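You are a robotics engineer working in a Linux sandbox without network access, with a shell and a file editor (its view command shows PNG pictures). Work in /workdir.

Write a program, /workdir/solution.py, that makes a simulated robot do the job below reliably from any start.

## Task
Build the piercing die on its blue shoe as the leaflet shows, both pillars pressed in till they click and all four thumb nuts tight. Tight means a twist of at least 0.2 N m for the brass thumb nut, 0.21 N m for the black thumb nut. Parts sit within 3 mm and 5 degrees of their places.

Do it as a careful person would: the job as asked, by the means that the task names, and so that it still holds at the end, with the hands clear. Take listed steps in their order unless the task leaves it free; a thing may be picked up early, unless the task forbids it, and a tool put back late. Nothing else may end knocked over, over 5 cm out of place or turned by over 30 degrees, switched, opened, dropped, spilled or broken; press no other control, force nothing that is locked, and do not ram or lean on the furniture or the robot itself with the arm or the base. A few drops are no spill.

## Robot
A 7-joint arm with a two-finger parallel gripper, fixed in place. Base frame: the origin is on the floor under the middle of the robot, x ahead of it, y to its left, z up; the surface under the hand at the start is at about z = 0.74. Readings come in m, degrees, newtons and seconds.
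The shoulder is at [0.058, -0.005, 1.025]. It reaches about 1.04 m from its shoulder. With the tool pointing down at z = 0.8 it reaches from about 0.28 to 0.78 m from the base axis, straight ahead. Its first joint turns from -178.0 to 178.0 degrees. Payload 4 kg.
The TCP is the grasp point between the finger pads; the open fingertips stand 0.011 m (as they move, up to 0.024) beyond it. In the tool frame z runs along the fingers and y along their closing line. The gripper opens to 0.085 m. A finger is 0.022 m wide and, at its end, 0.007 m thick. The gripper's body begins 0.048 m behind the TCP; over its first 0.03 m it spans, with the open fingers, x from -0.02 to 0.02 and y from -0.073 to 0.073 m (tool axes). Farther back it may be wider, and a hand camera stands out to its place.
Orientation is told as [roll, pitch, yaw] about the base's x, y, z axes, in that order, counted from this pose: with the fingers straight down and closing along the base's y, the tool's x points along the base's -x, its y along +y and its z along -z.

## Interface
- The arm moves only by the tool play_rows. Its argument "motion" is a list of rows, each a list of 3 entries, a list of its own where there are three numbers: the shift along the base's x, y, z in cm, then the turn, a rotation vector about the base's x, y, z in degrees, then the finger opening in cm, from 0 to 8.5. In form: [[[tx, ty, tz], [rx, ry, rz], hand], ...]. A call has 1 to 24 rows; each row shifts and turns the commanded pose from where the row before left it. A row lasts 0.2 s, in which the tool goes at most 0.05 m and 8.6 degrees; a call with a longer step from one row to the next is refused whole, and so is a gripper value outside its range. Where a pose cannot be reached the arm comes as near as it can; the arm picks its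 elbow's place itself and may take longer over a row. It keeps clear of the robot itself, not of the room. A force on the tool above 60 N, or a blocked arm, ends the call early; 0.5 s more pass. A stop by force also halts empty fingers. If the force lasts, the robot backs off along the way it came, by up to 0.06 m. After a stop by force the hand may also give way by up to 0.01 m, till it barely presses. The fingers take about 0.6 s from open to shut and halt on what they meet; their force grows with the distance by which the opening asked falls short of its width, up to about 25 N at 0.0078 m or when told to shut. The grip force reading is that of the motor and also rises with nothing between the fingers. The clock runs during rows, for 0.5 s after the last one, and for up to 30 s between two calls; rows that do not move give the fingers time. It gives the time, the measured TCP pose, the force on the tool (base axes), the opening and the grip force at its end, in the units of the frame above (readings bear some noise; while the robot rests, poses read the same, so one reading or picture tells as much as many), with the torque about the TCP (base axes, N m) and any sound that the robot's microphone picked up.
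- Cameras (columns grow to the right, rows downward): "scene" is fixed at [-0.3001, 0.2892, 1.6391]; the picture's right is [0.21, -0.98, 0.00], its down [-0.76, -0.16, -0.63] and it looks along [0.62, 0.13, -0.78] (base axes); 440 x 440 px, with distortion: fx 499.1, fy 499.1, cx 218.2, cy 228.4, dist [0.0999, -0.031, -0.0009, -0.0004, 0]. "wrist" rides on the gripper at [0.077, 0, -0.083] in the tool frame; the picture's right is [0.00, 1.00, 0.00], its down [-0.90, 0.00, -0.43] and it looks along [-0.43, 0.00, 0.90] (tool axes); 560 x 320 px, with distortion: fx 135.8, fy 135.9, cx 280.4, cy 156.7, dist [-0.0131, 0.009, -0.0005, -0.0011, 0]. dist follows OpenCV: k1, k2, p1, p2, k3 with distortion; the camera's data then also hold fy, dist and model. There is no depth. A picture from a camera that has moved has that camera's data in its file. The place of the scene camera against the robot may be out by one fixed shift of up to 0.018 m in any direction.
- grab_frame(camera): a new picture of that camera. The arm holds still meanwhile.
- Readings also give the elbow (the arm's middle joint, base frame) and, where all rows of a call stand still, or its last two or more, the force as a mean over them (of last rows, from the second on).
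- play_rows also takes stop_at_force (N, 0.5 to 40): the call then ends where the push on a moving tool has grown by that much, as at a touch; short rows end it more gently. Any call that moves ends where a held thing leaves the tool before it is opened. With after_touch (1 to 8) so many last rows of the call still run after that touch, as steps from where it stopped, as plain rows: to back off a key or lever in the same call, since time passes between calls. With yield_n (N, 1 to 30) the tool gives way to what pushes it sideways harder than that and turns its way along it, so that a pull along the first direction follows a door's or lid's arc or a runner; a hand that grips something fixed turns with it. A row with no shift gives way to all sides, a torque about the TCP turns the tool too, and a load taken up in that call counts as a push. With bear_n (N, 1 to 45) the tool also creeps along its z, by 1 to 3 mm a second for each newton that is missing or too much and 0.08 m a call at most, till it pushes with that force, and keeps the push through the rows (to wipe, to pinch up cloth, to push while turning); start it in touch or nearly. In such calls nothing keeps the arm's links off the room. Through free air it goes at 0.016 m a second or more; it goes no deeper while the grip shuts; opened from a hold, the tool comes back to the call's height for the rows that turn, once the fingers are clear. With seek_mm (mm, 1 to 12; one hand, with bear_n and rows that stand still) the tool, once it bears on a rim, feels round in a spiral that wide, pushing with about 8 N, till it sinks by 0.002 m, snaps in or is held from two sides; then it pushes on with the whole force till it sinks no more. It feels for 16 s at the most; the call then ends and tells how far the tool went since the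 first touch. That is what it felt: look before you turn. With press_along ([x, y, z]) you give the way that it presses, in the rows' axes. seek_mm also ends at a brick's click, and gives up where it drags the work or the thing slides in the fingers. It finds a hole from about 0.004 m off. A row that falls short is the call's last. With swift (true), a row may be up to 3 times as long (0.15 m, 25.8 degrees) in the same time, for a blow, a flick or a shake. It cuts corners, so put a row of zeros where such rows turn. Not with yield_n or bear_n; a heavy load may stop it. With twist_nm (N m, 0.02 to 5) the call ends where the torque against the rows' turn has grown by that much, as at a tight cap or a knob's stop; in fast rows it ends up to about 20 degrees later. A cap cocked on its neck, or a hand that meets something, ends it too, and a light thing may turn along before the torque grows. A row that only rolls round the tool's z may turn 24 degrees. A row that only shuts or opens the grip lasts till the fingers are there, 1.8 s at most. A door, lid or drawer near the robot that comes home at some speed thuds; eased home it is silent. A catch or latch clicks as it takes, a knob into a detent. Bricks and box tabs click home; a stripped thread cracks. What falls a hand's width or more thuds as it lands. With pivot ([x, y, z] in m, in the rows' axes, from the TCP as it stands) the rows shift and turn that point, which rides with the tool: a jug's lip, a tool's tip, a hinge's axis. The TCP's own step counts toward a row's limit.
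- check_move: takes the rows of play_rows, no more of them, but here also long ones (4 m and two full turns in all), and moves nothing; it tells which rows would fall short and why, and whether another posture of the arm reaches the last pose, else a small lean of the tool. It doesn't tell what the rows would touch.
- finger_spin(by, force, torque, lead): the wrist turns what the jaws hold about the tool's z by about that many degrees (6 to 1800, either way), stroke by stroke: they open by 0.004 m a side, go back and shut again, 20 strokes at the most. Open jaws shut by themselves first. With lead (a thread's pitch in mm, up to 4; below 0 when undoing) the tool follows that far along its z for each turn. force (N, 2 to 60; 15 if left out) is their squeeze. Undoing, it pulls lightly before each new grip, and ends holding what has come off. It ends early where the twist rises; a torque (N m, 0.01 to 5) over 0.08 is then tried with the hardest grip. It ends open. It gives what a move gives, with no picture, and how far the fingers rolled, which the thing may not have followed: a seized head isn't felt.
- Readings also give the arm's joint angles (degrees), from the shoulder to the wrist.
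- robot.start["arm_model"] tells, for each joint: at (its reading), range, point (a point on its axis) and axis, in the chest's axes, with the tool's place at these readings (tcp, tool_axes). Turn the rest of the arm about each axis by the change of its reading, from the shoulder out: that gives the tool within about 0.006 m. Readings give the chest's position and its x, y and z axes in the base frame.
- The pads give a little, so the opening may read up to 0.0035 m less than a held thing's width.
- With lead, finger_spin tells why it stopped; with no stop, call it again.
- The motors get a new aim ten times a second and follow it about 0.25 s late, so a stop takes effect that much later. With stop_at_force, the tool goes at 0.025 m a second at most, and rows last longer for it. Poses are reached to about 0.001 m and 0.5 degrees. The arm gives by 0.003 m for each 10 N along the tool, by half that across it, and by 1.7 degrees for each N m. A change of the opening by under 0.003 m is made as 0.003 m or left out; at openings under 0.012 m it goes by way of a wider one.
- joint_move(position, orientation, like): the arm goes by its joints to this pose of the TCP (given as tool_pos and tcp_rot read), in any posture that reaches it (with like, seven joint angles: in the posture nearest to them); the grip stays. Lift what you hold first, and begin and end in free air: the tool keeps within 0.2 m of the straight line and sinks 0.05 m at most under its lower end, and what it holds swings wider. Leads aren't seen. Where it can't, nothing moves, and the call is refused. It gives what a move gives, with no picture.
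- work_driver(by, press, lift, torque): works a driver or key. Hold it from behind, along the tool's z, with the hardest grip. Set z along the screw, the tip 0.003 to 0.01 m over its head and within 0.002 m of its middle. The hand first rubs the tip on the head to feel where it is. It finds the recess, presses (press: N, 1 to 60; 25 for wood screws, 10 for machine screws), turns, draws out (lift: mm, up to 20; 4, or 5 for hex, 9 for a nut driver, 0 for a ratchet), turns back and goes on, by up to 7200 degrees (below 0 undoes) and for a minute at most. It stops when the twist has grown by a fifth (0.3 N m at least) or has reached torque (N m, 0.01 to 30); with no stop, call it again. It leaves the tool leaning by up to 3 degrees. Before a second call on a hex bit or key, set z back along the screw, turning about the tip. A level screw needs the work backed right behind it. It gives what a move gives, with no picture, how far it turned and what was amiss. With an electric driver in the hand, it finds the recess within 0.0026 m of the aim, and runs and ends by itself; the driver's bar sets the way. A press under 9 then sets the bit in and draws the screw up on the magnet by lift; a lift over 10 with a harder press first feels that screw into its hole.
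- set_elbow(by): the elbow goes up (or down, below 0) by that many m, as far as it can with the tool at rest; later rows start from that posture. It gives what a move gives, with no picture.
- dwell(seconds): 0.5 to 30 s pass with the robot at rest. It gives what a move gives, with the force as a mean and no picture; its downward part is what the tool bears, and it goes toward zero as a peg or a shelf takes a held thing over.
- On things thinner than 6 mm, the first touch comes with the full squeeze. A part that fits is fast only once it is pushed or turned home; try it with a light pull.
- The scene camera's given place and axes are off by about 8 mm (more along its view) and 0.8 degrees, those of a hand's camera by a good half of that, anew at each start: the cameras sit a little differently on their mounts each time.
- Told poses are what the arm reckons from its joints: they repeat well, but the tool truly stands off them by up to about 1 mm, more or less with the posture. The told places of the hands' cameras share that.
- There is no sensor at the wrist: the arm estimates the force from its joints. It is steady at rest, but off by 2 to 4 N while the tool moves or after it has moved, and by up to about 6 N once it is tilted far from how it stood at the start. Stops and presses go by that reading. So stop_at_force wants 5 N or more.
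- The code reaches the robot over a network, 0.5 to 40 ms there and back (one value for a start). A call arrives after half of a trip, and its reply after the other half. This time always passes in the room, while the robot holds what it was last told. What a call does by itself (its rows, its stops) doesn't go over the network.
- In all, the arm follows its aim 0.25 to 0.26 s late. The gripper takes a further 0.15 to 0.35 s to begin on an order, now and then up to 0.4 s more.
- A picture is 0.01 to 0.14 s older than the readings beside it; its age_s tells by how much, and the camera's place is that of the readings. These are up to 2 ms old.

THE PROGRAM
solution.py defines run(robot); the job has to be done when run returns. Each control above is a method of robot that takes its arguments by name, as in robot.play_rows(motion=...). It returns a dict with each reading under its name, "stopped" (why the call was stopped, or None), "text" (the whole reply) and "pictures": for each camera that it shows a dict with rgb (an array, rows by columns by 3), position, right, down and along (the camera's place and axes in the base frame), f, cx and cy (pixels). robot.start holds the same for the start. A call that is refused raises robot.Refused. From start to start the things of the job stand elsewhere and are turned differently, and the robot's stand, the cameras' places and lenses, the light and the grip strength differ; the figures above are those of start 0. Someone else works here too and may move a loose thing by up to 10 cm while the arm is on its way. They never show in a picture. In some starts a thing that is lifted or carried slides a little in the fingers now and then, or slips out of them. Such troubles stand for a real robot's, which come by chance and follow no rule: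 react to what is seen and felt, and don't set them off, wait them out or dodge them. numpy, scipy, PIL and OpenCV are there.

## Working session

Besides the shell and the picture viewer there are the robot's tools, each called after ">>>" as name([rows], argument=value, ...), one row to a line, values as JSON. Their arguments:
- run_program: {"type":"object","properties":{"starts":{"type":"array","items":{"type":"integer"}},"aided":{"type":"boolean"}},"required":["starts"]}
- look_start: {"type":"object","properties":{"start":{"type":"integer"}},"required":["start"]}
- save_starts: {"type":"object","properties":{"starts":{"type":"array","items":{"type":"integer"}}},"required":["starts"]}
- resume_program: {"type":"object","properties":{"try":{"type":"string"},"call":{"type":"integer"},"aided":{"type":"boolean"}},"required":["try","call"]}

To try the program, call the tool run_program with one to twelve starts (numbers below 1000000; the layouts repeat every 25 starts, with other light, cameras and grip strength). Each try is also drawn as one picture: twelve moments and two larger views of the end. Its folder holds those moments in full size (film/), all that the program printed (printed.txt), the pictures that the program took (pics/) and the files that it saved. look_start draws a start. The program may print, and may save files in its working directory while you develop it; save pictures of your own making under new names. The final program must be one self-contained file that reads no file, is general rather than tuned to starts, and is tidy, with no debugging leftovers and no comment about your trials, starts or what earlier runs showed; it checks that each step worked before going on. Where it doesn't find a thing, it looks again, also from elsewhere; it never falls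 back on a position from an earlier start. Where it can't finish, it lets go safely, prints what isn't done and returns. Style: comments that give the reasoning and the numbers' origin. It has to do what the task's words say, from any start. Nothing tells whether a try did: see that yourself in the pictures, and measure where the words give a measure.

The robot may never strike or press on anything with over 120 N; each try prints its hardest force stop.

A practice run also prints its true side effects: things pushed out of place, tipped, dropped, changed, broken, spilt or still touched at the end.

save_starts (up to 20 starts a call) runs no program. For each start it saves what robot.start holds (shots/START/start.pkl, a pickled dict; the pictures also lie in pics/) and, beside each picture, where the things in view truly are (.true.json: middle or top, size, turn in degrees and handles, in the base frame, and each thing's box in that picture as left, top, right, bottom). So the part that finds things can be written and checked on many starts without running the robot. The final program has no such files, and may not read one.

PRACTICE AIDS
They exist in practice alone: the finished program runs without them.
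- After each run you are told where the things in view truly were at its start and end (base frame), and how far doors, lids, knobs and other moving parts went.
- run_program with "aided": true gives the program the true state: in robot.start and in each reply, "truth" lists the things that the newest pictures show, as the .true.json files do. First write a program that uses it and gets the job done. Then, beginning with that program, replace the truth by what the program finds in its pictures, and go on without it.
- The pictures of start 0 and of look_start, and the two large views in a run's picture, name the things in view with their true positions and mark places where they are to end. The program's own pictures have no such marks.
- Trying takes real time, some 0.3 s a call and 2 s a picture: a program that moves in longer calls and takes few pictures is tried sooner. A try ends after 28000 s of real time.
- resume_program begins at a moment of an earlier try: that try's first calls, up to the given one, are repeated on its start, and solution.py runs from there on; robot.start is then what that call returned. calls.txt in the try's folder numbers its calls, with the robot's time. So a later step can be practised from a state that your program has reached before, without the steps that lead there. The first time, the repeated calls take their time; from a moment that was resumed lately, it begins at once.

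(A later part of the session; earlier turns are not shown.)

```bash
cd /workdir; cat dev/src/j_job.py
```

```text
# ---------------------------------------------------------------------------------------------
# Building
# ---------------------------------------------------------------------------------------------

HOSTS = {BUTTON: BLOCK, PUNCH: HOLDER, SHANK: HOLDER, BLACK_NUT: HOLDER}  # the others sit on the shoe
THREAD_PITCH = 1.25 * MM  # M8
TRIES = 10
GAUGE_BIAS = 0.55 * MM  # a held part seems that much farther to the camera's side than it is
CAPTURE = 0.8 * MM  # how far off the chamfers catch a round part


class Builder(Scout):
    def __init__(self, robot):
        super().__init__(robot)
        self.origin = None  # where the fingers took the load
        self.shunned = []  # grasps that have failed on the present part
        self.at_seat = False  # whether the present part may have been left at its seat

    def build(self):
        self.learn_the_workplace()
        for part, places, height, entry in STEPS:
            for place in places:
                self.install(Seat(part, place, height, entry))

    def install(self, seat):
        """Gets one part into its seat. After any mishap it looks at the seat and the board anew."""
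        world, part, reason = self.world, seat.part, "it could not be taken in a way that fits"
        self.shunned, self.at_seat, self.arm.clicked, stale = [], False, False, False
        for _ in range(TRIES):
            try:
                if not (self.at_seat and self.recover_at(seat)):
                    if stale or part in self.missing():
                        stale = False
                        self.look_for(part)
                    if not self.fetch_and_fit(seat):
                        continue
                world.built.append(Thing(part, world.shoe.pose @ seat.local))
                world.map_ground()
                return
            except Lost:
                raise
            except (Trouble, self.robot.Refused) as trouble:
                if DEBUG: print('TROUBLE', trouble)
                reason, stale = trouble, True
                self.let_go()
        raise Trouble(f"{part.name}: {reason}")

    def fetch_and_fit(self, seat):
        """Fits the handiest of the loose parts and returns True, or else moves one to where it
        can be taken better and returns False."""
        world = self.world
        things = [thing for thing in world.loose if thing.shape is seat.part]
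        # One that has ended up on the shoe is in the others' way.
        things = [thing for thing in things if inside(*world.shoe.pose.inv()(thing.middle)[:2], *SHOE.size[:2])] or things
        plans = [(plan, thing) for thing in things
                 for plan in [plan_carry(thing, world, at_seat(seat, world), seat.entry + 0.015, self.shunned)] if plan]
        if not plans:
            self.move_aside(things)
            return False
        (pick, put), thing = min(plans, key=lambda entry: sum(stop.cost for stop in entry[0]))
        if DEBUG: print('plan', seat.part.name, round(pick.cost, 1), round(put.cost, 1), 'lean', round(angle_between(pick.tool.axis, -UP)), round(angle_between(put.tool.axis, -UP)), 'wrist', round(wrist_angle(pick.tool)), round(wrist_angle(put.tool)))
        self.take(thing, pick)
        self.lift()
        self.at_seat = True
        self.go(put.tool.raised(seat.entry + 0.012 - self.early(seat, put)))
        if seat.part in TIGHT:
            self.screw_on(seat)
        else:
            self.insert(seat, put)
        if abs(self.settle(seat, self.find_at(seat, [self.look()])[0])) > 2 * MM:
            raise Trouble("it is not home")
        return True

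    def early(self, seat, put):
        """How far over its seat the plan lets go of the part."""
        return (put.tool @ put.hold.inv()).p[2] - self.world.shoe.pose(seat.local.p)[2]

    def move_aside(self, things):
        """Sets one of the things down on a free spot or, failing that, draws it into the open."""
        for plan, move in ((lambda thing, world: plan_carry(thing, world, set_aside(thing, world), 0.04, self.shunned), self.set_down),
                           (plan_rake, self.rake)):
            for thing in things:
                steps = plan(thing, self.world)
                if steps:
                    return self.study(move(thing, *steps))
        raise Trouble("the fingers have no room to take it")

    def set_down(self, thing, pick, put):
        if DEBUG: print('aside', thing.shape.name, round(pick.cost, 1), round(put.cost, 1), 'lean', round(angle_between(pick.tool.axis, -UP)), round(angle_between(put.tool.axis, -UP)), 'wrist', round(wrist_angle(pick.tool)), round(wrist_angle(put.tool)), 'tilt', round((put.tool @ put.hold.inv()).tilt))
        self.take(thing, pick)
        self.lift()
        self.go(put.tool.raised(0.03))
        self.arm.feel(put.tool.p[2] + 6 * MM, 8, 5 * MM)
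        self.arm.feel(put.tool.p[2] - 0.5 * MM)
        moved = Thing(thing.shape, self.arm.pose @ self.load.pose)
        self.release(put.opening)
        return moved

    def rake(self, thing, tool, stroke, moved):
        """The pads grip better than the wood does: about 5 N on top draw a round part along, 20 N a plate."""
        arm = self.arm
        if DEBUG: print('rake', thing.shape.name, (self.world.shoe.pose.inv()(thing.middle) * 1000).round(), (stroke @ self.world.shoe.pose.R * 1000).round())
        self.go(tool.raised(0.02), 0.0)
        self.world.loose.remove(thing)
        if not arm.feel(tool.p[2] - 6 * MM, step=MM):
            raise Trouble("it is no longer where it was")
        pressed = tool.at_height(arm.pose.p[2] - (3 if thing.shape.round else 12) * MM)
        arm.play(line(pressed, pressed.shifted(stroke), 2 * MM))
        if DEBUG: print('raked', ((arm.pose.p - tool.p - stroke) * 1000).round(1), np.round(arm.reply['wrist_force']))
        arm.move(arm.aim.raised(0.03), 5 * MM)
        return moved

    def take(self, thing, pick):
        """Looks at the thing once more from just over it, as it may have been moved, and grips it."""
        arm, world, part = self.arm, self.world, thing.shape
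        self.go(pick.tool.raised(HOVER), pick.opening)
        pose = seen_again(thing, world, self.look())
        world.loose.remove(thing)
        if pose is None:
            raise Trouble("it is no longer where it was")
        tool = pose @ thing.pose.inv() @ pick.tool
        if DEBUG: print('take', ((pose.p - thing.pose.p) * 1000).round(1), 'joints', np.round(arm.joints))
        arm.move(tool.at_height(arm.aim.p[2]))
        self.shunned.append(tool)
        arm.feel(tool.p[2], 8, 4 * MM)
        if arm.pose.p[2] > tool.p[2] + 2.5 * MM:
            raise Trouble("the fingers met something on the way down")
        arm.grip(0.0)
        if DEBUG: print('grip', arm.width, ((arm.pose.p - tool.p) * 1000).round(1))
        # The pads give, so the opening reads up to 3.5 mm less than the part's width.
        if not -4 * MM < arm.width - span(part, pick.hold) < 2 * MM:
            raise Trouble("the fingers did not close on it squarely")
        # Shutting centres and squares the part; along the pads it stays where it lay.
        off = arm.pose.inv() @ tool
        pitch = np.degrees(Rotation.from_matrix(off.R).as_rotvec()[1])
        self.load = Thing(part, Pose(off.p * [1, 0, 1], turn([0, 1, 0], pitch)) @ pick.hold.inv())
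        self.origin = arm.aim
        tipped = thing.pose.tilt > 1
        self.gauge(self.look(), slack_of((1, 0.3, 0.5 if tipped else 0), (0, 2 if tipped else 0.3, 0)))

    def gauge(self, view, slack, carried=False):
        """Corrects the load's place in the fingers from a view. One view tells little about how far
        away the load is, so that is only changed for a plate that has clearly slid down on its way.
        A pillar that was taken lying may have swung by its weight."""
        tool, part = self.arm.pose, self.load.shape
        pads = tool @ Pose(UP * (fingertip(part.width) - part.depth / 2))
        held = Thing(part, tool @ self.load.pose.shifted((GAUGE_BIAS, 0, 0)))
        if carried and (part is PILLAR or not part.round):
            pitches, sinks = (range(-24, 25), range(-1, 2)) if part.round else ((-4, 0, 4), range(2, 14))
            tries = [Thing(part, pads @ Pose(R=turn([0, 1, 0], pitch)) @ pads.inv() @ held.pose) for pitch in pitches]
            slides = np.array([along * tool.R[:, 0] - sink * UP for along in (-1, 0, 1) for sink in sinks]) * MM
            slid, score = search(tries, [view], slides)
            before = search([held], [view], box_corners(np.arange(-1, 2), [0], np.arange(-1, 3)) @ tool.R.T * MM)[1]
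            if DEBUG: print('slide', round(score, 2), round(before, 2), ((slid.middle - held.middle) @ tool.R * 1000).round(1), round(slid.pose.angle_to(held.pose)), 'SLID' * bool(score > before + 0.08))
            if score > before + 0.08:
                held, slack = slid, np.maximum(slack, slack_of((0.5, 0, 1), (0, 1, 0)))
        pose, share = refine(held, [view], slack, self.world.near(pads.p), (2, 1.5), pads)
        pose = (tool.inv() @ pose).shifted((-GAUGE_BIAS, 0, 0))
        if DEBUG: print('gauge', ((pose(part.middle) - self.load.middle) * 1000).round(1), round(pose.angle_to(self.load.pose), 1), round(share, 2))
        self.load.pose = pose

    def lift(self):
        """Straight up, which also draws a part out of its hole. The heaviest part weighs 8 N."""
        if self.arm.feel(self.arm.aim.p[2] + 0.04, 20, 5 * MM):
            raise Trouble("it does not come up" if self.holding() else "it slipped out of the fingers")

    def holding(self):
        load, arm = self.load, self.arm
        return load is not None and arm.opening == 0 and arm.width > span(load.shape, load.pose.inv()) - 5 * MM

    def release(self, opening, rise=0.04):
        self.arm.grip(opening)
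        self.load = None
        self.arm.play(line(self.arm.aim, self.arm.aim.raised(0.012), 6 * MM))
        self.arm.move(drawn_in(self.arm.aim.raised(rise - 0.012)))

    def let_go(self):
        """Puts a held part back where it came from, unless it is stuck, and takes the hand away."""
        arm = self.arm
        arm.grip(arm.opening)
        if self.holding() and not arm.feel(arm.aim.p[2] + 0.03, 20, 5 * MM):
            with contextlib.suppress(Trouble, self.robot.Refused):
                self.go(self.origin.raised(0.04))
            if arm.feel(self.origin.p[2]) and self.holding() and not self.load.shape.stands:
                arm.seek(3, 8)
        arm.grip(max(arm.width + 7 * MM, arm.opening))
        self.load = None
        self.rest()

    def seat_in(self, seat, views, load=()):
        """The seat's pose as the views have it, from the edges of what it lies on."""
        world = self.world
        host = next((thing for thing in world.built if thing.shape is HOSTS.get(seat.part)), world.shoe)
        seen, share = refine(host, views, slack_of((1.5, 1.5, 0.5), (0, 0, 0.5)), [world.shoe, *world.built, *load])
        if DEBUG: print('aim', (((seen @ host.pose.inv() @ world.shoe.pose @ seat.local).p - world.shoe.pose(seat.local.p)) @ world.shoe.pose.R * 1000).round(1), round(wrap(seen.yaw - host.pose.yaw), 2), round(share, 2), [round(t.pose.tilt, 1) for t in load])
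        return seen @ host.pose.inv() @ world.shoe.pose @ seat.local

    def aim_at(self, seat):
        """The tool pose that puts the load on its seat. One view shows both, so the errors of the
        camera and of the arm's posture cancel."""
        part, view = seat.part, self.look()
        if not self.holding():
            raise Trouble("it slipped out of the fingers")
        self.gauge(view, slack_of((0.5, 0.3, 0), (0, 0.7, 0)), carried=True)
        held = Thing(part, self.arm.pose @ self.load.pose)
        target = self.seat_in(seat, [view], [held])
        if part.round:
            target.R = swing(held.pose.axis, UP) @ held.pose.R
        elif abs(wrap(target.yaw - held.pose.yaw)) > 90:
            target = target @ level((0, 0, 0), 180)
        return target @ self.load.pose.inv()

    def enter(self, seat, tool):
        """Starts a plate on its studs, feeling round for them; tool is the pose that would seat it.
        True if it has gone on."""
        arm, mouth = self.arm, tool.p[2] + seat.entry
        arm.feel(mouth - 4.5 * MM)
        if DEBUG: print('peck', round((arm.pose.p[2] - mouth) * 1000, 1))
        if self.hangs_low(tool, mouth):
            return False
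        for reach in (2, 4):
            if arm.pose.p[2] > mouth - 3 * MM:
                arm.seek(reach, 11)
                if DEBUG: print('seek', round((arm.pose.p[2] - tool.p[2]) * 1000, 1), ((arm.pose.p - tool.p) * 1000).round(1)[:2], arm.stopped)
        return arm.pose.p[2] < mouth - 3 * MM

    def peck(self, seat, tool):
        """The same for a round part. Feeling round would swing it between the pads, so it is set
        down lightly again and again, each time where its hole is likeliest still to be. Shutting
        has centred it across the pads, so it is mostly off along them."""
        arm, mouth = self.arm, tool.p[2] + seat.entry
        grid = Grid(level(tool.p, tool_yaw(tool)), (9 * MM, 3 * MM), 0.2 * MM)
        places, odds = grid.points(0), (1 + np.sum((grid.local / [1.5 * MM, 0.8 * MM]) ** 2, -1)) ** -1.5
        arm.feel(mouth + (9 * MM if seat.part is PUNCH else 2 * MM))  # a punch that has slid must not be bumped
        for _ in range(40):
            arm.dab(mouth - 3 * MM)
            if DEBUG: print('peck', ((arm.pose.p - tool.p) @ grid.frame.R * 1000).round(1)[:2], round((arm.pose.p[2] - mouth) * 1000, 1), *arm.__dict__.pop('dabs', []))
            if self.hangs_low(tool, mouth):
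                return False
            if arm.pose.p[2] < mouth - 1.8 * MM:
                arm.feel(mouth - 5.5 * MM)
                if arm.pose.p[2] < mouth - 3.5 * MM:
                    return True
            odds[np.linalg.norm((places - arm.pose.p)[..., :2], axis=-1) < CAPTURE] *= 0.05
            best = ndimage.gaussian_filter(odds, 0.6 * CAPTURE / grid.cell).argmax()
            up = arm.aim.at_height(arm.pose.p[2] + 2.5 * MM)
            over = Pose(places.reshape(-1, 3)[best], tool.R).at_height(up.p[2])
            arm.follow([up, up, over, over.raised(-MM)])
        raise Trouble("it does not find its hole")

    def hangs_low(self, tool, mouth):
        """Whether the load has touched early. It then hangs that much lower than was thought."""
        if not self.holding():
            raise Trouble("it slipped out of the fingers")
        above = self.arm.pose.p[2] - mouth
        if above > 2.5 * MM:
            self.load.pose = self.load.pose.shifted(-above * tool.R[2])
        return above > 2.5 * MM

    def insert(self, seat, put):
        """Lowers the load into its seat. A round part that is well in is let go wherever it stops,
        as it may have slid in the fingers, and goes home more easily by itself."""
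        arm, part, early = self.arm, seat.part, self.early(seat, put)
        for _ in range(4):
            tool = self.aim_at(seat)
            # A part that is let go early stops there; the others go down till they bear.
            end, near = tool.p[2] + (early if early > MM else -3 * MM), tool.p[2] + early + 3.5 * MM
            arm.clicked = False
            arm.move(tool.at_height(arm.aim.p[2]))
            if (self.peck if part.round else self.enter)(seat, tool):
                arm.feel(end, 7, 3 * MM)
                if DEBUG: print('down', round((arm.pose.p[2] - tool.p[2]) * 1000, 1), ((arm.pose.p - tool.p) * 1000).round(1)[:2], np.round(arm.reply['wrist_force']))
                if arm.pose.p[2] > near and part is not PILLAR:
                    arm.seek(2, 11)
                    arm.feel(end, 10)
                    if DEBUG: print('seek', round((arm.pose.p[2] - tool.p[2]) * 1000, 1), ((arm.pose.p - tool.p) * 1000).round(1)[:2], arm.stopped)
                if part.round or arm.pose.p[2] <= near:
                    break
            if arm.feel(max(arm.pose.p[2] + 8 * MM, tool.p[2] + seat.entry + 0.012), 20, 5 * MM):
                raise Trouble("it has jammed")
        else:
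            raise Trouble("it does not go in")
        if part is PILLAR and not arm.clicked:
            arm.press(28)  # such a fit takes up to 24 N
            if DEBUG: print('press', round((arm.pose.p[2] - tool.p[2]) * 1000, 1), arm.clicked, np.round(arm.reply['wrist_force']))
        self.release(put.opening)

    def find_at(self, seat, views):
        """The part as it is at its seat, where it may stand high or, if a plate, cocked on its
        studs, and the score."""
        world, part = self.world, seat.part
        known = world.shoe.pose @ seat.local
        home = self.seat_in(seat, views, [Thing(part, known)])
        # Each step of the pitch moves a plate's ends by 2 mm.
        pitches = [0] if part.round else np.arange(-4, 5) * np.degrees(2 * MM / part.high[0])
        # The search starts 1 mm up, so that the block does not hide a flush button's rim.
        tries = [Thing(part, home @ Pose(UP * MM, turn([0, 1, 0], pitch))) for pitch in pitches]
        shifts = box_corners(*[np.arange(-1, 2) * 0.5 * MM] * 2, np.arange(-2, seat.entry / MM + 2) * MM)
        found, score = search(tries, views, shifts, world.built + [world.shoe])
        if DEBUG: print('seated', round(score, 2), ((found.pose.p - home.p) * 1000).round(1), round(found.pose.tilt, 1))
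        return Thing(part, known @ home.inv() @ found.pose), score

    def recover_at(self, seat):
        """After a mishap: True if the part is at its seat and could be got home. If it is there
        but will not go home, it counts as loose again."""
        world, part = self.world, seat.part
        with world.minding(Thing(part, world.shoe.pose @ seat.local.raised(min(seat.entry, 0.02)))):
            tools = views_round(Thing(part, world.shoe.pose @ seat.local), world)
            views = [view for tool in tools for view in self.look_from([tool])]
        if not views:
            return False
        self.follow_shoe(views)
        home = world.shoe.pose @ seat.local
        found, score = self.find_at(seat, views)
        if score < 0.3 or part is BUTTON and top_shows(found, views) < 0.4:
            return False
        world.loose = [thing for thing in world.loose if not overlap(thing, found)]
        if part in TIGHT and score > 0.45:
            left = max(found.pose.p[2] - home.p[2], 0)
            tool = tool_pose(home.p + UP * (left + part.foot + fingertip(part.width)), heading(home.p - SHOULDER) + 180)
            self.go(tool.raised(0.04), part.width + 0.012)
            self.arm.feel(tool.p[2])
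            self.run_down(part, home.p, left)
            found, _ = self.find_at(seat, [self.look()])
        height = self.settle(seat, found)
        if height > 2 * MM:
            found.pose = found.pose.raised(height - self.heights(seat, found).max())
            if part is BUTTON and height > seat.entry - 4 * MM:
                self.study(found)  # it lies on the block, any way up
            else:
                world.loose.append(found)
        return abs(height) <= 2 * MM and (part not in TIGHT or score > 0.45)

    def heights(self, seat, found):
        """How far each of the part's touch points is over its place, as found."""
        spots = touch_points(seat.part)
        return (found.pose(spots) - (self.world.shoe.pose @ seat.local)(spots))[:, 2]

    def settle(self, seat, found):
        """Feels with the fingertips how high the part stands over its seat (far below 0 if it is
        not there), and presses it home if it has gone in at all. A cocked plate comes free when
        its high end is pressed. Returns the height that is left."""
        arm, part, home = self.arm, seat.part, self.world.shoe.pose @ seat.local
        highs = np.maximum(self.heights(seat, found), 0)
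        if part is SPRING:
            return max(highs[0] - 2 * MM, 0)  # by eye, which is good to 2 mm; the pillar is in the fingers' way
        for force in (25, 40):
            for i in np.argsort(-highs):
                top = home(touch_points(part)[i])
                with self.world.minding(Thing(part, home.raised(max(highs[i], 0)))):
                    highs[i] = self.touch(top + UP * max(highs[i], 0), range(0, 360, 15)) - top[2]
                if DEBUG: print('touched', round(highs[i] * 1000, 1))
                if (-2 * MM if part is PILLAR and not arm.clicked else 1.2 * MM) < highs[i] < seat.entry - 4 * MM:
                    arm.press(force)
                    highs[i] = arm.pose.p[2] - fingertip(0) - top[2]
                    if DEBUG: print('pressed', round(highs[i] * 1000, 1), arm.clicked)
            if highs.max() < 1.5 * MM and (part is not PILLAR or arm.clicked):
                break
        return highs.max()

    def screw_on(self, seat):
        """Starts the nut on its stud, and runs it down."""
        arm = self.arm
        for wobble in np.array([0.6, 1.3, 2.0]) * MM:
            tool = self.aim_at(seat)
            axis = tool(self.load.pose.p)
            arm.move(tool.raised(seat.entry + 5 * MM), 0.01)
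            arm.feel(tool.p[2] + 2 * MM, 5, MM)
            if DEBUG: print('nut down', round((arm.pose.p[2] - tool.p[2]) * 1000, 1), ((arm.pose.p - tool.p) * 1000).round(1)[:2], np.round(arm.reply['wrist_force']), self.load.pose.p.round(4))
            # The first stroke is about the nut's own axis, which circles a little to find the stud's tip.
            stroke = wrist_angle(arm.aim) + WRIST_RANGE
            circling = [(stroke * t, wobble * np.sin(np.pi * t) * bearing(1080 * t)) for t in np.arange(1, 37) / 36]
            arm.play([level(axis + aside - UP * THREAD_PITCH * angle / 360, -angle) @ Pose(-axis) @ arm.aim
                      for angle, aside in circling])
            arm.feel(tool.p[2] + 2 * MM, 5, MM)
            if DEBUG: print('first stroke', round((arm.pose.p[2] - tool.p[2]) * 1000, 1), np.round(arm.reply['wrist_force']))
            # A nut that is on does not let itself be pushed aside. (A pull would lift the holder.)
            start, before = arm.aim, arm.pose.p
            arm.play(line(start, start @ Pose((0, 4 * MM, 0)), 2 * MM))
            caught = np.linalg.norm(arm.pose.p - before) < 1.8 * MM
            if DEBUG: print('nudge', ((arm.pose.p - before) * 1000).round(1), caught, np.round(arm.reply['wrist_force']))
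            if not self.holding():
                raise Trouble("it slipped out of the fingers")
            if caught and start.p[2] - tool.p[2] < seat.entry + 2 * MM:
                arm.move(start)
                self.load = None
                return self.run_down(seat.part, axis, start.p[2] - tool.p[2])
            if arm.feel(tool.p[2] + seat.entry + 0.012, 15):
                break
            arm.roll(-stroke)
        raise Trouble("its thread does not catch")

    def run_down(self, part, axis, left):
        """Turns the nut, which has about `left` to go, down its stud in strokes till it is tight.
        The twist reading wanders by 0.1 N m, so it asks for more than the task does, and only
        believes it when three strokes in a row, each from a new grip, are stopped by it."""
        arm, opening, stops = self.arm, part.width + 6 * MM, 0
        while left > -5 * MM:
            arm.grip(opening)
            if wrist_angle(arm.aim) < -80:
                arm.roll(wrist_angle(arm.aim) - WRIST_RANGE)
            # The tool is on the stud's axis, with the fingertips at the foot of the nut's rim.
            centre = axis + UP * (part.foot + fingertip(part.width) + max(left, 0))
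            arm.play([Pose(centre, swing(arm.aim.axis, -UP) @ arm.aim.R)] * 2)
            arm.grip(0.0)
            if arm.width < part.width - 5 * MM:
                raise Trouble("it is not on its stud")
            before = wrist_angle(arm.aim)
            free = arm.roll(before + WRIST_RANGE, 8 if stops else 13, THREAD_PITCH, twist_nm=TIGHT[part] + 0.07)
            turned = before - wrist_angle(arm.aim)
            left -= THREAD_PITCH * max(turned, 20) / 360
            stops = 0 if free else stops + 1 if turned < 45 else 1
            if DEBUG: print('stroke', round(left * 1000, 1), round(before), round(turned), stops, arm.reply['torque'][2], np.round(arm.reply['wrist_force']), np.round(arm.joints), arm.width, arm.reply['grip_force'])
            if stops == 3:
                # A last pinch takes it to where the pads slip, at about 0.4 N m.
                arm.roll(15, 5)
                if DEBUG: print('pinch', arm.reply['torque'][2])
                return self.release(opening)
        raise Trouble("it does not get tight")


def run(robot):
    builder = Builder(robot)
    try:
        builder.build()
        print("The die is built.")
    except (Trouble, robot.Refused) as trouble:
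        built = builder.world.built if builder.world else []
        parts = [part.name for part, places, _, _ in STEPS for _ in places][len(built):]
        print(f"Stopped: {trouble}. Not fitted: {', '.join(parts)}.")
    builder.let_go()
```

```bash
cd /workdir; cat dev/src/a_head.py dev/src/h_plan.py
```

```text
"""Builds the piercing die on its blue shoe, in the order of the leaflet."""
import contextlib
import copy
import dataclasses
import functools
import itertools

import cv2
import numpy as np
from scipy import ndimage
from scipy.optimize import least_squares
from scipy.spatial.transform import Rotation

MM = 0.001
UP = np.array([0.0, 0.0, 1.0])
TOOL_DOWN = np.diag([-1.0, 1.0, -1.0])  # the tool's axes at roll = pitch = yaw = 0


class Trouble(Exception):
    """A step did not work out; the text says why."""


class Lost(Trouble):
    """A part cannot be found, so that trying again is of no use."""


def unit(v):
    v = np.asarray(v, float)
    return v / np.maximum(np.linalg.norm(v, axis=-1, keepdims=True), 1e-12)


def wrap(degrees):
    return (degrees + 180.0) % 360.0 - 180.0


def turn(axis, degrees):
    return Rotation.from_rotvec(unit(axis) * np.radians(degrees)).as_matrix()


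def heading(v):
    return np.degrees(np.arctan2(v[1], v[0]))


def bearing(degrees):
    return np.array([np.cos(np.radians(degrees)), np.sin(np.radians(degrees)), 0.0])


def angle_between(a, b):
    return np.degrees(np.arccos(np.clip(unit(a) @ unit(b), -1, 1)))


def swing(a, b):
    """The smallest rotation that takes direction a to direction b."""
    axis = np.cross(a, b)
    if np.linalg.norm(axis) < 1e-9:
        axis = np.cross(a, [0.6, 0.8, 0.0])
    return turn(axis, angle_between(a, b))


class Pose:
    """A rigid placement: rotation R, then shift p."""

    def __init__(self, p=(0, 0, 0), R=np.eye(3)):
        self.p, self.R = np.array(p, float), np.array(R, float)

    def __call__(self, points):
        return np.asarray(points, float) @ self.R.T + self.p

    def __matmul__(self, other):
        return Pose(self(other.p), self.R @ other.R)

    def inv(self):
        return Pose(-self.R.T @ self.p, self.R.T)

    def shifted(self, by):
        return Pose(self.p + by, self.R)

    def raised(self, by):
        return self.shifted(UP * by)

    def at_height(self, z):
        return self.raised(z - self.p[2])

    def nudged(self, step):
        """Shifted by step[:3] and turned by the rotation vector step[3:], both in its own axes."""
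        return self @ Pose(step[:3], Rotation.from_rotvec(step[3:]).as_matrix())

    def angle_to(self, other):
        return np.degrees(Rotation.from_matrix(other.R @ self.R.T).magnitude())

    @property
    def axis(self):
        return self.R[:, 2]

    @property
    def yaw(self):
        return heading(self.R[:, 0])

    @property
    def tilt(self):
        return angle_between(self.axis, UP)


def level(p, yaw=0.0):
    return Pose(p, turn(UP, yaw))
# ---------------------------------------------------------------------------------------------
# Choosing grasps and views. Each choice has a cost; 1 is about as bad as a lean of 30 degrees.
# ---------------------------------------------------------------------------------------------

MOST_LEAN = 62.0  # beyond this the gripper's base meets the board before the fingers do
HOVER = 0.06  # this far over a grasp, the fingers clear the tallest loose part (55 mm)


class Seat:
    """A part's place on the shoe, and the height over it at which the part begins to go in."""

    def __init__(self, part, place, height, entry):
        self.part, self.entry = part, entry * MM
        self.local = level(np.r_[place, height] * MM)


@dataclasses.dataclass
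class Stop:
    """A pose of the tool at which the fingers open or shut, and how wide they are when open."""
    cost: float
    tool: Pose = None
    opening: float = 0.0
    hold: Pose = None  # the tool in the part's frame


@functools.lru_cache(maxsize=None)
def holds_of(part):
    """The ways to take a part as (cost, tool pose in the part's frame), cheapest first. The fingers
    close along the part's y; turns about its z are tried later."""
    tip, holds = fingertip(part.width), []
    if part.round:
        # The middle of the pinch lies `down` from the top, `back` from the fingertips and `aside`
        # from the middle of the 22 mm wide pads.
        half = part.depth / 2
        pinches = [(0.0, half, half)]
        if part is PILLAR:
            pinches.append((0.6, 0.058, 5 * MM))  # at its centre of gravity
        else:
            pinches += [(cost, half, back) for cost, back in ((0.6, 6 * MM), (1.0, 3.5 * MM)) if back < half - 0.4 * MM]
        if part in TIGHT:
            pinches.append((1.2, 7.5 * MM, 3.5 * MM))  # for one that lies hub up
        for (cost, down, back), aside, lean in itertools.product(pinches, (0, 4, -4, 7, -7), range(-170, 181, 10)):
            holds.append((cost + abs(aside) / 7 + abs(lean) / 30, tool_pose(UP * (part.top - down), 0, lean)
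                          @ Pose((-aside * MM, 0, back - tip))))
        # One that has rolled against a wall can be taken from end to end, if the fingers open that far.
        for back, aside, yaw in itertools.product((0.7, 0.4) * int(part.size[2] < 0.07), (0, 7, -7), (90, -90)):
            holds.append((5 - back + abs(aside) / 7, Pose(part.middle, turn([0, 1, 0], -90)) @ tool_pose((0, 0, 0), yaw)
                          @ Pose((-aside * MM, 0, back * part.width / 2 - fingertip(part.size[2])))))
    else:
        for along, less, lean in itertools.product(range(-56, 57, 7), (0, 3 * MM), range(-30, 31, 10)):
            # A leaning pad dips its corner, so it grips that much higher.
            z = part.top - part.depth + less + 0.011 * abs(np.sin(np.radians(lean)))
            hold = tool_pose((along * MM, 0, z), 0, lean) @ Pose((0, 0, -tip))
            holds.append((2 * droop(part, hold) + 200 * less + abs(lean) / 10, hold))
    return sorted(holds, key=lambda entry: entry[0])


def span(part, hold):
    """How wide the part is between the fingers."""
    return part.size[2] if abs(hold.R[2, 1]) > 0.7 else part.width


def pinch(part, hold):
    """How far from its middle a plate is held."""
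    return hold((0, 0, fingertip(part.width)))[0]


def droop(part, hold):
    """The twist that a plate's weight puts on the pads, as a share of what they safely bear:
    0.15 N m, which is the 0.55 kg die block taken 28 mm from its middle."""
    volume = np.prod(part.solids[0, 2:4]) * part.top
    return 0.0 if part.round else abs(pinch(part, hold)) * volume / (0.028 * 0.064 * 0.022 * 0.016)


def touch_points(part):
    """Places on a part's top with room for the shut fingertips: a plate has one towards each end,
    20 mm from its stud."""
    xs = [0] if part.round else (-0.07, 0.07) if part is HOLDER else (-0.03, 0.03)
    return np.array([[x, 0, part.high[2] if part.round else part.top] for x in xs])


def spins_of(part):
    return [level((0, 0, 0), yaw) for yaw in range(0, 360, 15 if part.round else 180)]


def best_stop(options, part, others, limit, rise, target=None):
    """The cheapest of the options (cost, tool pose, hold) that costs less than limit. The arm must
    reach it, and rise above it, and the fingers need room both open and shut. They open widely
    round a target, which they have to find, and only a little to let go."""
    ranked = []
    for cost, tool, hold in options:
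        lean = angle_between(tool.axis, -UP)
        if lean <= MOST_LEAN and cost + lean / 60 < limit:
            ranked.append((cost + lean / 60 + max(strain(tool), strain(tool.raised(rise))), tool, hold))
    best = Stop(limit)
    for cost, tool, hold in sorted(ranked, key=lambda entry: entry[0]):
        if cost >= best.cost:
            break
        if hand_gap(tool, span(part, hold), others, MM) < 0:
            continue
        for more, extra in ((0.014, 0.0), (0.007, 0.8)) if target else ((0.008, 0.0), (0.005, 0.5)):
            opening = span(part, hold) + more
            if hand_gap(tool, opening, others + [target] * bool(target), MM) >= 0:
                # Room at the sides counts; heights are known better, so they are let off 3 mm.
                room = hand_gap(tool.raised(3 * MM), opening, others, 4 * MM)
                total = cost + extra + 2 * (1 - room / (4 * MM))
                if total < best.cost:
                    best = Stop(total, tool, opening, hold)
    return best if best.tool else None


def frames_of(thing):
    """The thing's pose with its y axis level, if it is round; both ways up, if its ends are alike."""
    part, pose = thing.shape, thing.pose
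    if not part.round:
        return [pose]
    frames = [pose] + [pose @ Pose(UP * part.top, turn([0, 1, 0], 180))] * part.reversible
    return [Pose(frame.p, turn(UP, heading(frame.axis)) @ turn([0, 1, 0], frame.tilt)) for frame in frames]


def plan_carry(thing, world, ends, rise, shunned=()):
    """The cheapest pair of stops to take the thing and to leave it, or None. ends(hold) gives the
    options for leaving it. Grasps close to the shunned ones, which have failed, cost more."""
    part, others = thing.shape, world.obstacles(but=thing)
    best, limit = None, 22.0
    for cost, hold in holds_of(part):
        if cost >= limit:
            break
        if droop(part, hold) > 1:
            continue
        picks = [(frame @ spin @ hold) for frame in frames_of(thing) for spin in spins_of(part)]
        options = [(sum(tool.angle_to(other) < 20 for other in shunned), tool, hold) for tool in picks]
        pick = best_stop(options, part, others, limit - cost, HOVER, thing)
        put = pick and best_stop(ends(hold), part, others, limit - cost - pick.cost, rise)
        if put:
            best, limit = (pick, put), cost + pick.cost + put.cost
    return best


def at_seat(seat, world):
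    """The options for leaving a part at its seat. A nut is screwed on, so its axis must be the
    tool's. The other round parts slide home by themselves, so they can be let go early; a die
    button has to be, as it ends flush with the block. A plate that is held near an end cocks."""
    part, pose = seat.part, world.shoe.pose @ seat.local
    if part in TIGHT:
        early = [seat.entry - 2 * MM]
    else:
        rises = (9.5, 11.5) if part is BUTTON else (0.5, 2, 4, 8, 16, 32) if part.round else (0,)
        early = [rise * MM for rise in rises if part is BUTTON or rise * MM < 0.6 * seat.entry]

    def ends(hold):
        if part in TIGHT and (angle_between(hold.axis, -UP) > 1 or abs(hold.p[0]) > MM):
            return []
        if not part.round and abs(pinch(part, hold)) > 0.025:
            return []
        stops = [(rise, pose.raised(rise) @ spin @ hold) for rise in early for spin in spins_of(part)]
        # A nut's first stroke should be long, so it starts with the wrist wound back.
        return [(np.sqrt(100 * (rise - early[0])) + (part in TIGHT) * (WRIST_RANGE - wrist_angle(tool)) / 100, tool, hold)
                for rise, tool in stops]
    return ends


def set_aside(thing, world):
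    """The options for leaving a thing on a free spot of the board, to take it anew from there. It
    rights itself from a little over half the tilt at which it would topple. Failing that, it is
    laid down across the arm's reach, where the hand can lean either way, or left hub up."""
    part, spots = thing.shape, world.free_spots(but=thing)
    safe = 0.55 * np.degrees(np.arctan2(part.solids[-1, 4], part.middle[2]))
    tilts = [(0.0, 0.0), (0.8, safe / 2), (1.6, safe)][:3 if part.round else 1] if part.stands else []
    tilts += [(6.0 * part.stands, 90)] * part.round + [(6.5, 100), (11.0, 180)] * (part in TIGHT)

    def ends(hold):
        options = []
        for (cost, t), (rank, spot), yaw in itertools.product(tilts, enumerate(spots), range(0, 360, 30)):
            across = heading(spot - SHOULDER) + 90
            if t >= 90 and yaw % 180:
                continue
            pose = Pose(spot, turn(UP, across + yaw) @ turn([0, 1, 0], np.copysign(t, hold.axis[0])))
            pose = pose.raised(spot[2] - pose(part.corners)[:, 2].min())
            if part.round or all(gap(pose(part.corners), 0 * part.corners[:, 0], [other], 0.02) >= 0.02
                                 for other in world.standing() if other is not thing):
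                options.append((cost + 0.2 * rank, pose @ hold, hold))
        return options
    return ends


def plan_rake(thing, world):
    """For a thing that lies too close to others to be gripped: where to press on it with the shut
    fingertips, and how to draw it from there to leave the most room round it. None if there is no way."""
    part, others = thing.shape, world.obstacles(but=thing)
    skin, rolls = thing.pose(part.skin), part.round and 45 < thing.pose.tilt < 135
    probes = thing.middle * [1, 1, 0] + lattice(part.radius + 0.025, 3 * MM, skin[:, 2].min() + np.array([0.005, 0.02]))
    weights = np.maximum(0.03 - thing.distance(probes), 0)

    @functools.cache
    def crowding(way, far):
        shift = bearing(way) * far
        gaps = [gap(skin + t * shift + MM * UP, 0 * skin[:, 0], others, 0) for t in (0, 0.3, 0.6, 1)]
        falls = world.ground.under(thing.middle + 1.5 * shift) < min(world.board.pose.p[2], world.ground.under(thing.middle)) - MM
        if falls or min(gaps) < gaps[0] - 0.3 * MM or world.board.pose.inv()(thing.middle + shift)[1] < BOARD.low[1]:
            return np.inf
        return np.sum(weights * (np.min([other.distance(probes + shift) for other in others], 0) < 0))

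    body, options = np.r_[2 * part.solids[0, 2:4], (part.top - part.foot) * part.long], []
    for offset in np.unique(box_corners((-0.3, -0.15, 0, 0.15, 0.3), (-0.3, 0, 0.3), (-0.3, 0, 0.3)) * body, axis=0):
        off = np.linalg.norm((skin - thing.pose(UP * (part.foot + part.top) / 2 + offset))[:, :2], axis=1)
        crest = skin[np.argmax(skin[:, 2] - 0.1 * off - (off > 8 * MM))]
        for way, ahead, yaw in itertools.product(range(0, 360, 20), np.array([-6, 0, 6]) * MM, (0, 180)):
            # A part that rolls moves half as far as the fingertips, and must stay under them.
            far = 0.01 + ahead if rolls else 0.03
            gain = 1 - crowding(way, far) / (crowding(0, 0) + 1e-9)
            tool = tool_pose(crest - ahead * bearing(way) + UP * fingertip(0), way + yaw)
            if gain > 0.05:
                options.append((strain(tool) + 30 * np.linalg.norm(offset) + 30 * abs(ahead) - 5 * gain,
                                tool, bearing(way) * far * (1 + rolls), bearing(way) * far))
    for cost, tool, stroke, shift in sorted(options, key=lambda entry: entry[0]):
        if (cost + strain(tool.shifted(stroke).raised(0.03)) < np.inf and hand_gap(tool.raised(3 * MM), 0, [thing], MM) >= 0
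                and all(hand_gap(tool.shifted(t * stroke), 0, others, MM) >= 0 for t in (0, 0.5, 1))):
            return tool, stroke, Thing(part, thing.pose.shifted(shift))
    return None


def viewpoints(point, height, things, yaws, floor, aheads=(CAMERA_AT[0],)):
    """Tool poses, cheapest first, that put the point `height` in front of the camera and `ahead`
    to the camera's side of the tool's axis, with all of the hand above floor. The first yaw is the
    preferred one."""
    ranked = []
    for (i, yaw), pitch, ahead in itertools.product(enumerate(yaws), (0, 15, -15, 30, -30), aheads):
        tool = tool_pose(point, yaw, pitch) @ Pose((-ahead, 0, -height - CAMERA_AT[2]))
        tool = tool.raised(max(floor - lowest(tool, FULL_OPEN), 0))
        ranked.append((strain(tool) + 0.1 * i + abs(pitch) / 30, tool))
    for cost, tool in sorted(ranked, key=lambda entry: entry[0]):
        if cost < np.inf and hand_gap(tool, FULL_OPEN, things, 0.02) > 0.015:
            yield tool


def about(yaw):
    return yaw + np.array([0, 15, -15, 30, -30, 60, -60])


def views_round(thing, world):
    """Three close poses that see the thing, unhidden, from directions as different as can be."""
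    def merit(tool):
        """Up to 60 degrees apart is good; each cm of distance costs 3 degrees."""
        sight = tool(CAMERA_AT) - point
        return (min([60] + [angle_between(sight, other(CAMERA_AT) - point) for other in chosen])
                - 300 * np.linalg.norm(sight) - 10 * strain(tool) - 0.2 * angle_between(tool.axis, -UP))
    point, chosen = thing.middle, []
    hiding = [other for other in world.near(point, but=thing) if other.distance(point) > 4 * MM]
    tools = [tool for tool in viewpoints(point, 0.15, world.obstacles(), range(0, 360, 30),
                                         world.board.pose.p[2] + 0.035, (0.02, 0.077, 0.13))
             if not any(other.hides(tool(CAMERA_AT), point[None], 3 * MM)[0] for other in hiding)]
    for _ in range(3 if tools else 0):
        chosen.append(max(tools, key=merit))
    return sorted(chosen, key=wrist_angle)
```

```bash
cd /workdir; cat dev/lg.sh; cat dev/src/i_scout.py dev/src/g_world.py
```

```text
#!/bin/bash
# lg.sh RUN [from-pattern] : compact log
sed -n "/${2:-.}/,\$p" /workdir/runs/$1/log.txt | grep -v -E "\] (shoe|aim|seated|gauge|stroke|slide|take|peck|nudge|first|nut down|pinch)" | sed 's/array//g; s/  */ /g; s/stopped in row/row/; s/; the commanded.*//' | cut -c1-${4:-120} | head -${3:-30}
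# ---------------------------------------------------------------------------------------------
# Looking round
# ---------------------------------------------------------------------------------------------

# Eight views from 0.26 m cover the board; x and y in the shoe's frame.
SURVEY = np.array([(110, 120), (330, 120), (330, -125), (110, -125),
                   (-110, -125), (-330, -125), (-330, 120), (-110, 120)]) * MM


class Scout:
    """Takes the hand round the workplace, and keeps the world up to date."""

    def __init__(self, robot):
        self.robot, self.arm = robot, Arm(robot)
        self.mount, self.wood, self.world = np.zeros(9), None, None
        self.load = None  # the part in the fingers, as a thing in the tool's frame

    def look(self):
        picture = self.robot.grab_frame(camera="wrist")["pictures"]["wrist"]
        view = View(picture, self.arm.pose, self.arm.width, self.mount)
        return view if self.wood is None else view.colours(self.wood)

    def travel(self, tool, opening):
        """Empty fingers only go to the opening once they are up, clear of what they were at."""
        arm = self.arm
        opening = arm.opening if opening is None else opening
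        change = opening != arm.opening
        up, onward = self.world.route(arm.aim, tool, [arm.width, opening] if change else [arm.width], self.load)
        if change:
            arm.follow(up)
            up, arm.opening = [], opening
            if opening == 0:
                arm.grip(0.0)
        arm.follow(up + onward)

    def go(self, tool, opening=None):
        """Travels to the pose. If the arm gets to a joint's end, it tries again from a fresh posture."""
        try:
            self.travel(tool, opening)
        except Trouble:
            if self.arm.stopped != OUT_OF_REACH:
                raise
            if DEBUG: print('   go again')
            self.rest()
            self.travel(tool, opening)

    def rest(self):
        """Takes the hand straight up, and to an easy pose in front of the shoe, over everything."""
        arm, z = self.arm, TABLE_TOP + 0.31
        arm.play(within_reach(arm.aim, line(arm.aim, arm.aim.at_height(max(z, arm.aim.p[2])), 0.03), 0.03))
        way = heading(self.world.shoe.pose.p if self.world else arm.aim.p)
        arm.jump(tool_pose(0.4 * bearing(way) + z * UP, way + 180))

    def look_from(self, tools):
        """A view from the first of the poses, or from as near as the arm gets, as a list that is
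        empty if there is no pose."""
        for tool in tools:
            try:
                self.go(tool, FULL_OPEN)
            except Trouble:
                if self.arm.stopped != OUT_OF_REACH:
                    raise
            return [self.look()]
        return []

    def find_shoe(self):
        """Looks down on the likeliest blue slabs in the scene camera's picture, then all round the
        base. From 0.34 m the fingers stay above everything on the table, the leaflet too."""
        scene = View(self.robot.grab_frame(camera="scene")["pictures"]["scene"])
        places = [rough.p for rough, _ in spot_shoe(scene, Grid(level((0.35, 0, 0)), (0.6, 0.85), 0.005), 3)]
        places += [0.55 * bearing(way) + UP * (TABLE_TOP + SHOE_RISE) for way in (0, 30, 60, 90, -30, -60, -90)]
        for place in places:
            for tool in itertools.islice(viewpoints(place, 0.34, [], about(heading(place) + 180), TABLE_TOP + 0.28), 1):
                self.arm.jump(tool)
                view = self.look()
                for rough, _ in spot_shoe(view, Grid(level(place), (0.3, 0.3), 0.003), 2):
                    shoe = fit_shoe(view, rough)
                    if shoe:
                        return shoe
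        raise Trouble("the shoe is not to be seen")

    def touch(self, top, yaws):
        """Touches down on the point with the shut fingertips, and returns the height that they find."""
        tools = [tool_pose(top + UP * fingertip(0), yaw) for yaw in yaws]
        others = [thing for thing in self.world.obstacles() if thing.distance(top) > 3 * MM]
        tool = min(tools, key=lambda tool: strain(tool) - 200 * hand_gap(tool.raised(3 * MM), 0, others, 5 * MM))
        self.go(tool.raised(0.025), 0.0)
        self.arm.feel(tool.p[2] - 0.025, step=3 * MM)
        return self.arm.pose.p[2] - fingertip(0)

    def sweep_board(self, again=0):
        """Views that cover the board. A further round looks from between the places of the last,
        with the hand turned. The fingers stay 3 cm over the pillars in the rack."""
        shoe, views = self.world.shoe.pose, []
        for place in SURVEY * (1, 1.25, 0.6)[again]:
            views += self.look_from(viewpoints(shoe(np.r_[place, -0.022]), 0.26, self.world.obstacles(),
                                               about(shoe.yaw - 90 + (0, 70, -70)[again]), shoe.p[2] + 0.143))
        return views

    def learn_the_workplace(self):
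        shoe = self.find_shoe()
        shoe.pose = shoe.pose.at_height(TABLE_TOP + SHOE_RISE)
        self.world = world = World(shoe)
        outward = heading(shoe.pose.p - SHOULDER) + 180
        close = [view for yaw in (-120, -40, 40, 120) for view in self.look_from(
            viewpoints(shoe.pose.p, 0.17, [], about(outward + yaw), shoe.pose.p[2] + 0.06))]
        # The front of the shoe's middle is bare, and the fingers pass between the studs.
        shoe.pose = shoe.pose.at_height(self.touch(shoe.pose((0, -0.02, 0)), shoe.pose.yaw + np.array([0, 180])))
        world.table.pose = shoe.pose.raised(-SHOE_RISE)
        self.wood = tint_of_wood(shoe, close)
        world.leaflet = find_leaflet(shoe, [view.colours(self.wood) for view in close])
        views = self.sweep_board()
        self.mount = calibrate(shoe, close + views)
        self.wood = tint_of_wood(shoe, views)
        for view in close + views:
            view.colours(self.wood)
        world.leaflet, world.board = find_leaflet(shoe, close), find_board(shoe, views)
        world.rack = find_rack(world.board, shoe, views)
        world.map_ground()
        self.sort_out(views)

    def follow_shoe(self, views):
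        """The shoe lies loose on the board, so a mishap may have shifted it, with all that is on it."""
        world, shoe = self.world, self.world.shoe
        tries = [Thing(SHOE, shoe.pose @ level((0, 0, 0), yaw)) for yaw in np.arange(-6, 7, 1.5)]
        found, score = search(tries, views, lattice(0.03, 0.002), world.built)
        pose, _ = refine(found, views, slack_of((2, 2, 0), (0, 0, 1)), world.built)
        if DEBUG: print('shoe', ((pose.p - shoe.pose.p) * 1000).round(1), round(wrap(pose.yaw - shoe.pose.yaw), 1), round(score, 2))
        if score > 0.35 and np.linalg.norm(pose(SHOE.corners) - shoe.pose(SHOE.corners), axis=1).max() > 2 * MM:
            shift = pose @ shoe.pose.inv()
            for thing in [shoe] + world.built:
                thing.pose = shift @ thing.pose
            world.map_ground()

    def missing(self):
        known = [thing.shape for thing in self.world.built + self.world.loose]
        return [part for part, places, _, _ in STEPS for _ in places[known.count(part):]]

    def study(self, rough):
        """Looks closely, from three sides, at what may be a missing part, and notes it if it is one."""
        world = self.world
        parts = [part for part in dict.fromkeys(self.missing())
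                 if alike_in_colour(part, rough.shape) and part.round == rough.shape.round]
        if rough.shape not in parts or among(rough, world.loose):
            return
        with world.minding(rough):
            views = [view for tool in views_round(rough, world) for view in self.look_from([tool])]
        thing, score = identify(parts, rough, world, views) if views else (rough, 0.0)
        if DEBUG: print('study', rough.shape.name, '->', thing and (thing.shape.name, round(score, 2), (world.shoe.pose.inv()(thing.middle) * 1000).round(1), round(thing.pose.tilt, 1), round(heading(thing.pose.axis) - world.shoe.pose.yaw)))
        if score > least_score(thing.shape) and not among(thing, world.loose + world.built):
            world.loose.append(thing)

    def sort_out(self, views, thorough=False):
        """Drops the loose things that the views no longer show, and looks for the missing ones."""
        world, first = self.world, not self.world.loose + self.world.built
        for thing in list(world.loose):
            near = best_views(views, thing.middle, 2)
            if (top_shows(thing, near) if on_its_shaft(thing) else
                    search([thing], near, lattice(0.002, MM), world.near(thing.middle, but=thing))[1]) < 0.38:
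                world.loose.remove(thing)
        # What turns up after a mishap is not trusted from afar (a nut may lie hub up), so twice as
        # many are taken down as are missing, and all are looked at closely.
        known, doubtful = list(world.loose), find_parts(self.missing() * (2 - first), world, views, thorough)
        if not first:
            world.loose, doubtful = known, world.loose[len(known):] + doubtful
        with world.minding(*doubtful):
            for rough in doubtful:
                self.study(rough)

    def look_for(self, part):
        """Searches the board, then more widely and from elsewhere, till all parts are known. One
        that is still missing then only ends the job if it is the one that is needed now."""
        for again in range(3):
            self.sort_out(self.sweep_board(again), again > 0)
            if not self.missing():
                break
        if not any(thing.shape is part for thing in self.world.loose):
            raise Lost(f"no {part.name} is to be seen")
# ---------------------------------------------------------------------------------------------
# The workplace, and the room that the hand needs in it
# ---------------------------------------------------------------------------------------------


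def block_between(x, y, z):
    return np.array([np.mean(x), np.mean(y), np.ptp(x) / 2, np.ptp(y) / 2, 0.0, *z])


@functools.lru_cache(maxsize=None)
def hand_skin(width_mm):
    """Points on the hand (tool frame) at an opening, and the room to keep round each: little at
    the pads, whose place is known well, and more where the shape is only sketched."""
    pieces = [(block_between(x, side * np.array(y), z), spacing, room) for side in (1, -1)
              for (x, y, z), spacing, room in zip(finger_boxes(width_mm * MM), (4, 4, 5, 7, 7, 7, 10), (1, 1, 1.5, 2, 2, 2, 3))]
    pieces += [(rod(40, -135, -78), 12, 5), (rod(47, -360, -135), 20, 8),  # gripper's base, wrist
               (box(32, 60, -140, -78, x=-46), 10, 5),  # the box on the base's back
               (box(66, 36, -135, -74, x=70), 10, 5), (box(40, 94, -165, -125, x=60), 14, 6)]  # the cameras
    skins = [skin_points(solid, spacing * MM) for solid, spacing, _ in pieces]
    return np.vstack(skins), np.repeat([room * MM for _, _, room in pieces], [len(skin) for skin in skins])


def gap(points, room, things, enough):
    """The least distance between the points and the things, less the room; at most enough."""
    least = enough
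    for thing in things:
        near = np.sum((points - thing.middle) ** 2, 1) < (thing.shape.radius + enough + 0.008) ** 2
        if near.any():
            least = min(least, (thing.distance(points[near]) - room[near]).min())
    return least


def hand_at(tool, width, load=None):
    """Points on the hand and on its load (a thing in the tool's frame), and the room round each."""
    points, room = hand_skin(round(width / MM))
    if load is not None:
        points, room = np.vstack([points, load.pose(load.shape.skin)]), np.r_[room, 0 * load.shape.skin[:, 0]]
    return tool(points), room


def hand_gap(tool, width, things, enough, load=None):
    return gap(*hand_at(tool, width, load), things, enough)


def lowest(tool, width, load=None):
    return hand_at(tool, width, load)[0][:, 2].min()


class World:
    """What is known of the things on the table."""

    def __init__(self, shoe):
        self.shoe = shoe
        self.table = Thing(TABLE, shoe.pose.raised(-SHOE_RISE))
        self.board = self.rack = self.leaflet = self.ground = self.grid = None
        self.built, self.loose = [], []
        self.maybe = []  # what may be there, till that is known

    def standing(self):
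        return [thing for thing in (self.shoe, self.rack, self.leaflet) if thing] + self.built + self.loose

    def near(self, point, but=None):
        return [thing for thing in self.standing() if thing is not but and thing.distance(point) < 0.1]

    def obstacles(self, but=None):
        return [thing for thing in [self.table, self.board] + self.standing() + self.maybe if thing and thing is not but]

    @contextlib.contextmanager
    def minding(self, *things):
        """Keeps the hand off things that may be there."""
        before, self.maybe = self.maybe, [*self.maybe, *things]
        try:
            yield
        finally:
            self.maybe = before

    def map_ground(self):
        self.grid = self.grid or Grid(self.board.pose, BOARD.high[:2] + 0.2, 0.002)
        self.ground = Ground(self.board.pose, self.table.pose.p[2], [self.board, self.shoe, self.rack] + self.built)

    def route(self, start, end, widths, load=None):
        """The poses up, and those across and down again, for a hand with any of the widths. The way
        across is as low as leaves 15 mm round the hand and its load, but over the tallest loose
        part (55 mm), wherever that has been put."""
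        things, step = self.obstacles(), 0.025 if load else 0.04
        floor = self.shoe.pose.p[2] + 0.043
        lows = [pose.p[2] + max(floor - lowest(pose, min(widths), load), 0) for pose in (start, end)]
        best = (-np.inf, None, None)
        for z in np.arange(min(lows), max(lows) + 0.22, 0.015):
            first = drawn_in(start.at_height(max(z, lows[0])))
            across = within_reach(first, sweep(first, drawn_in(end.at_height(max(z, lows[1]))), step), step)
            room = min(hand_gap(pose, width, things, 0.015, load) for width in widths
                       for a, b in zip([first] + across, across) for pose in line(a, b, 0.02))
            best = max(best, (room, first, across), key=lambda entry: entry[0])
            if room >= 0.015:
                break
        _, first, across = best
        up = within_reach(start, line(start, start.at_height(first.p[2]), step), step)
        down = within_reach(across[-1], line(end.at_height(across[-1].p[2]), end, step), step)
        # A row of rest keeps the arm, which follows 0.25 s late, from cutting a corner.
        return up + up[-1:], across + across[-1:] * bool(down) + down

    def free_spots(self, but=None):
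        """Places on the board with 5 cm of room all round, those in easy reach and near but first."""
        spots = self.board.pose(box_corners(np.arange(-0.36, 0.37, 0.02), np.arange(-0.14, 0.15, 0.02), [0]))
        room = np.min([thing.distance(spots + 0.01 * UP) for thing in self.standing() if thing is not but], 0)
        out = np.hypot(*(spots - SHOULDER)[:, :2].T)
        cost = 3 * np.maximum(np.abs(out - 0.48) - 0.07, 0) - 4 * np.minimum(room, 0.08)
        if but is not None:
            cost += 0.3 * np.linalg.norm(spots - but.middle, axis=1)
        chosen = []
        for i in np.argsort(cost):
            if room[i] > 0.035 and all(np.linalg.norm(spots[i] - other) > 0.07 for other in chosen):
                chosen.append(spots[i])
        return chosen[:4]
```

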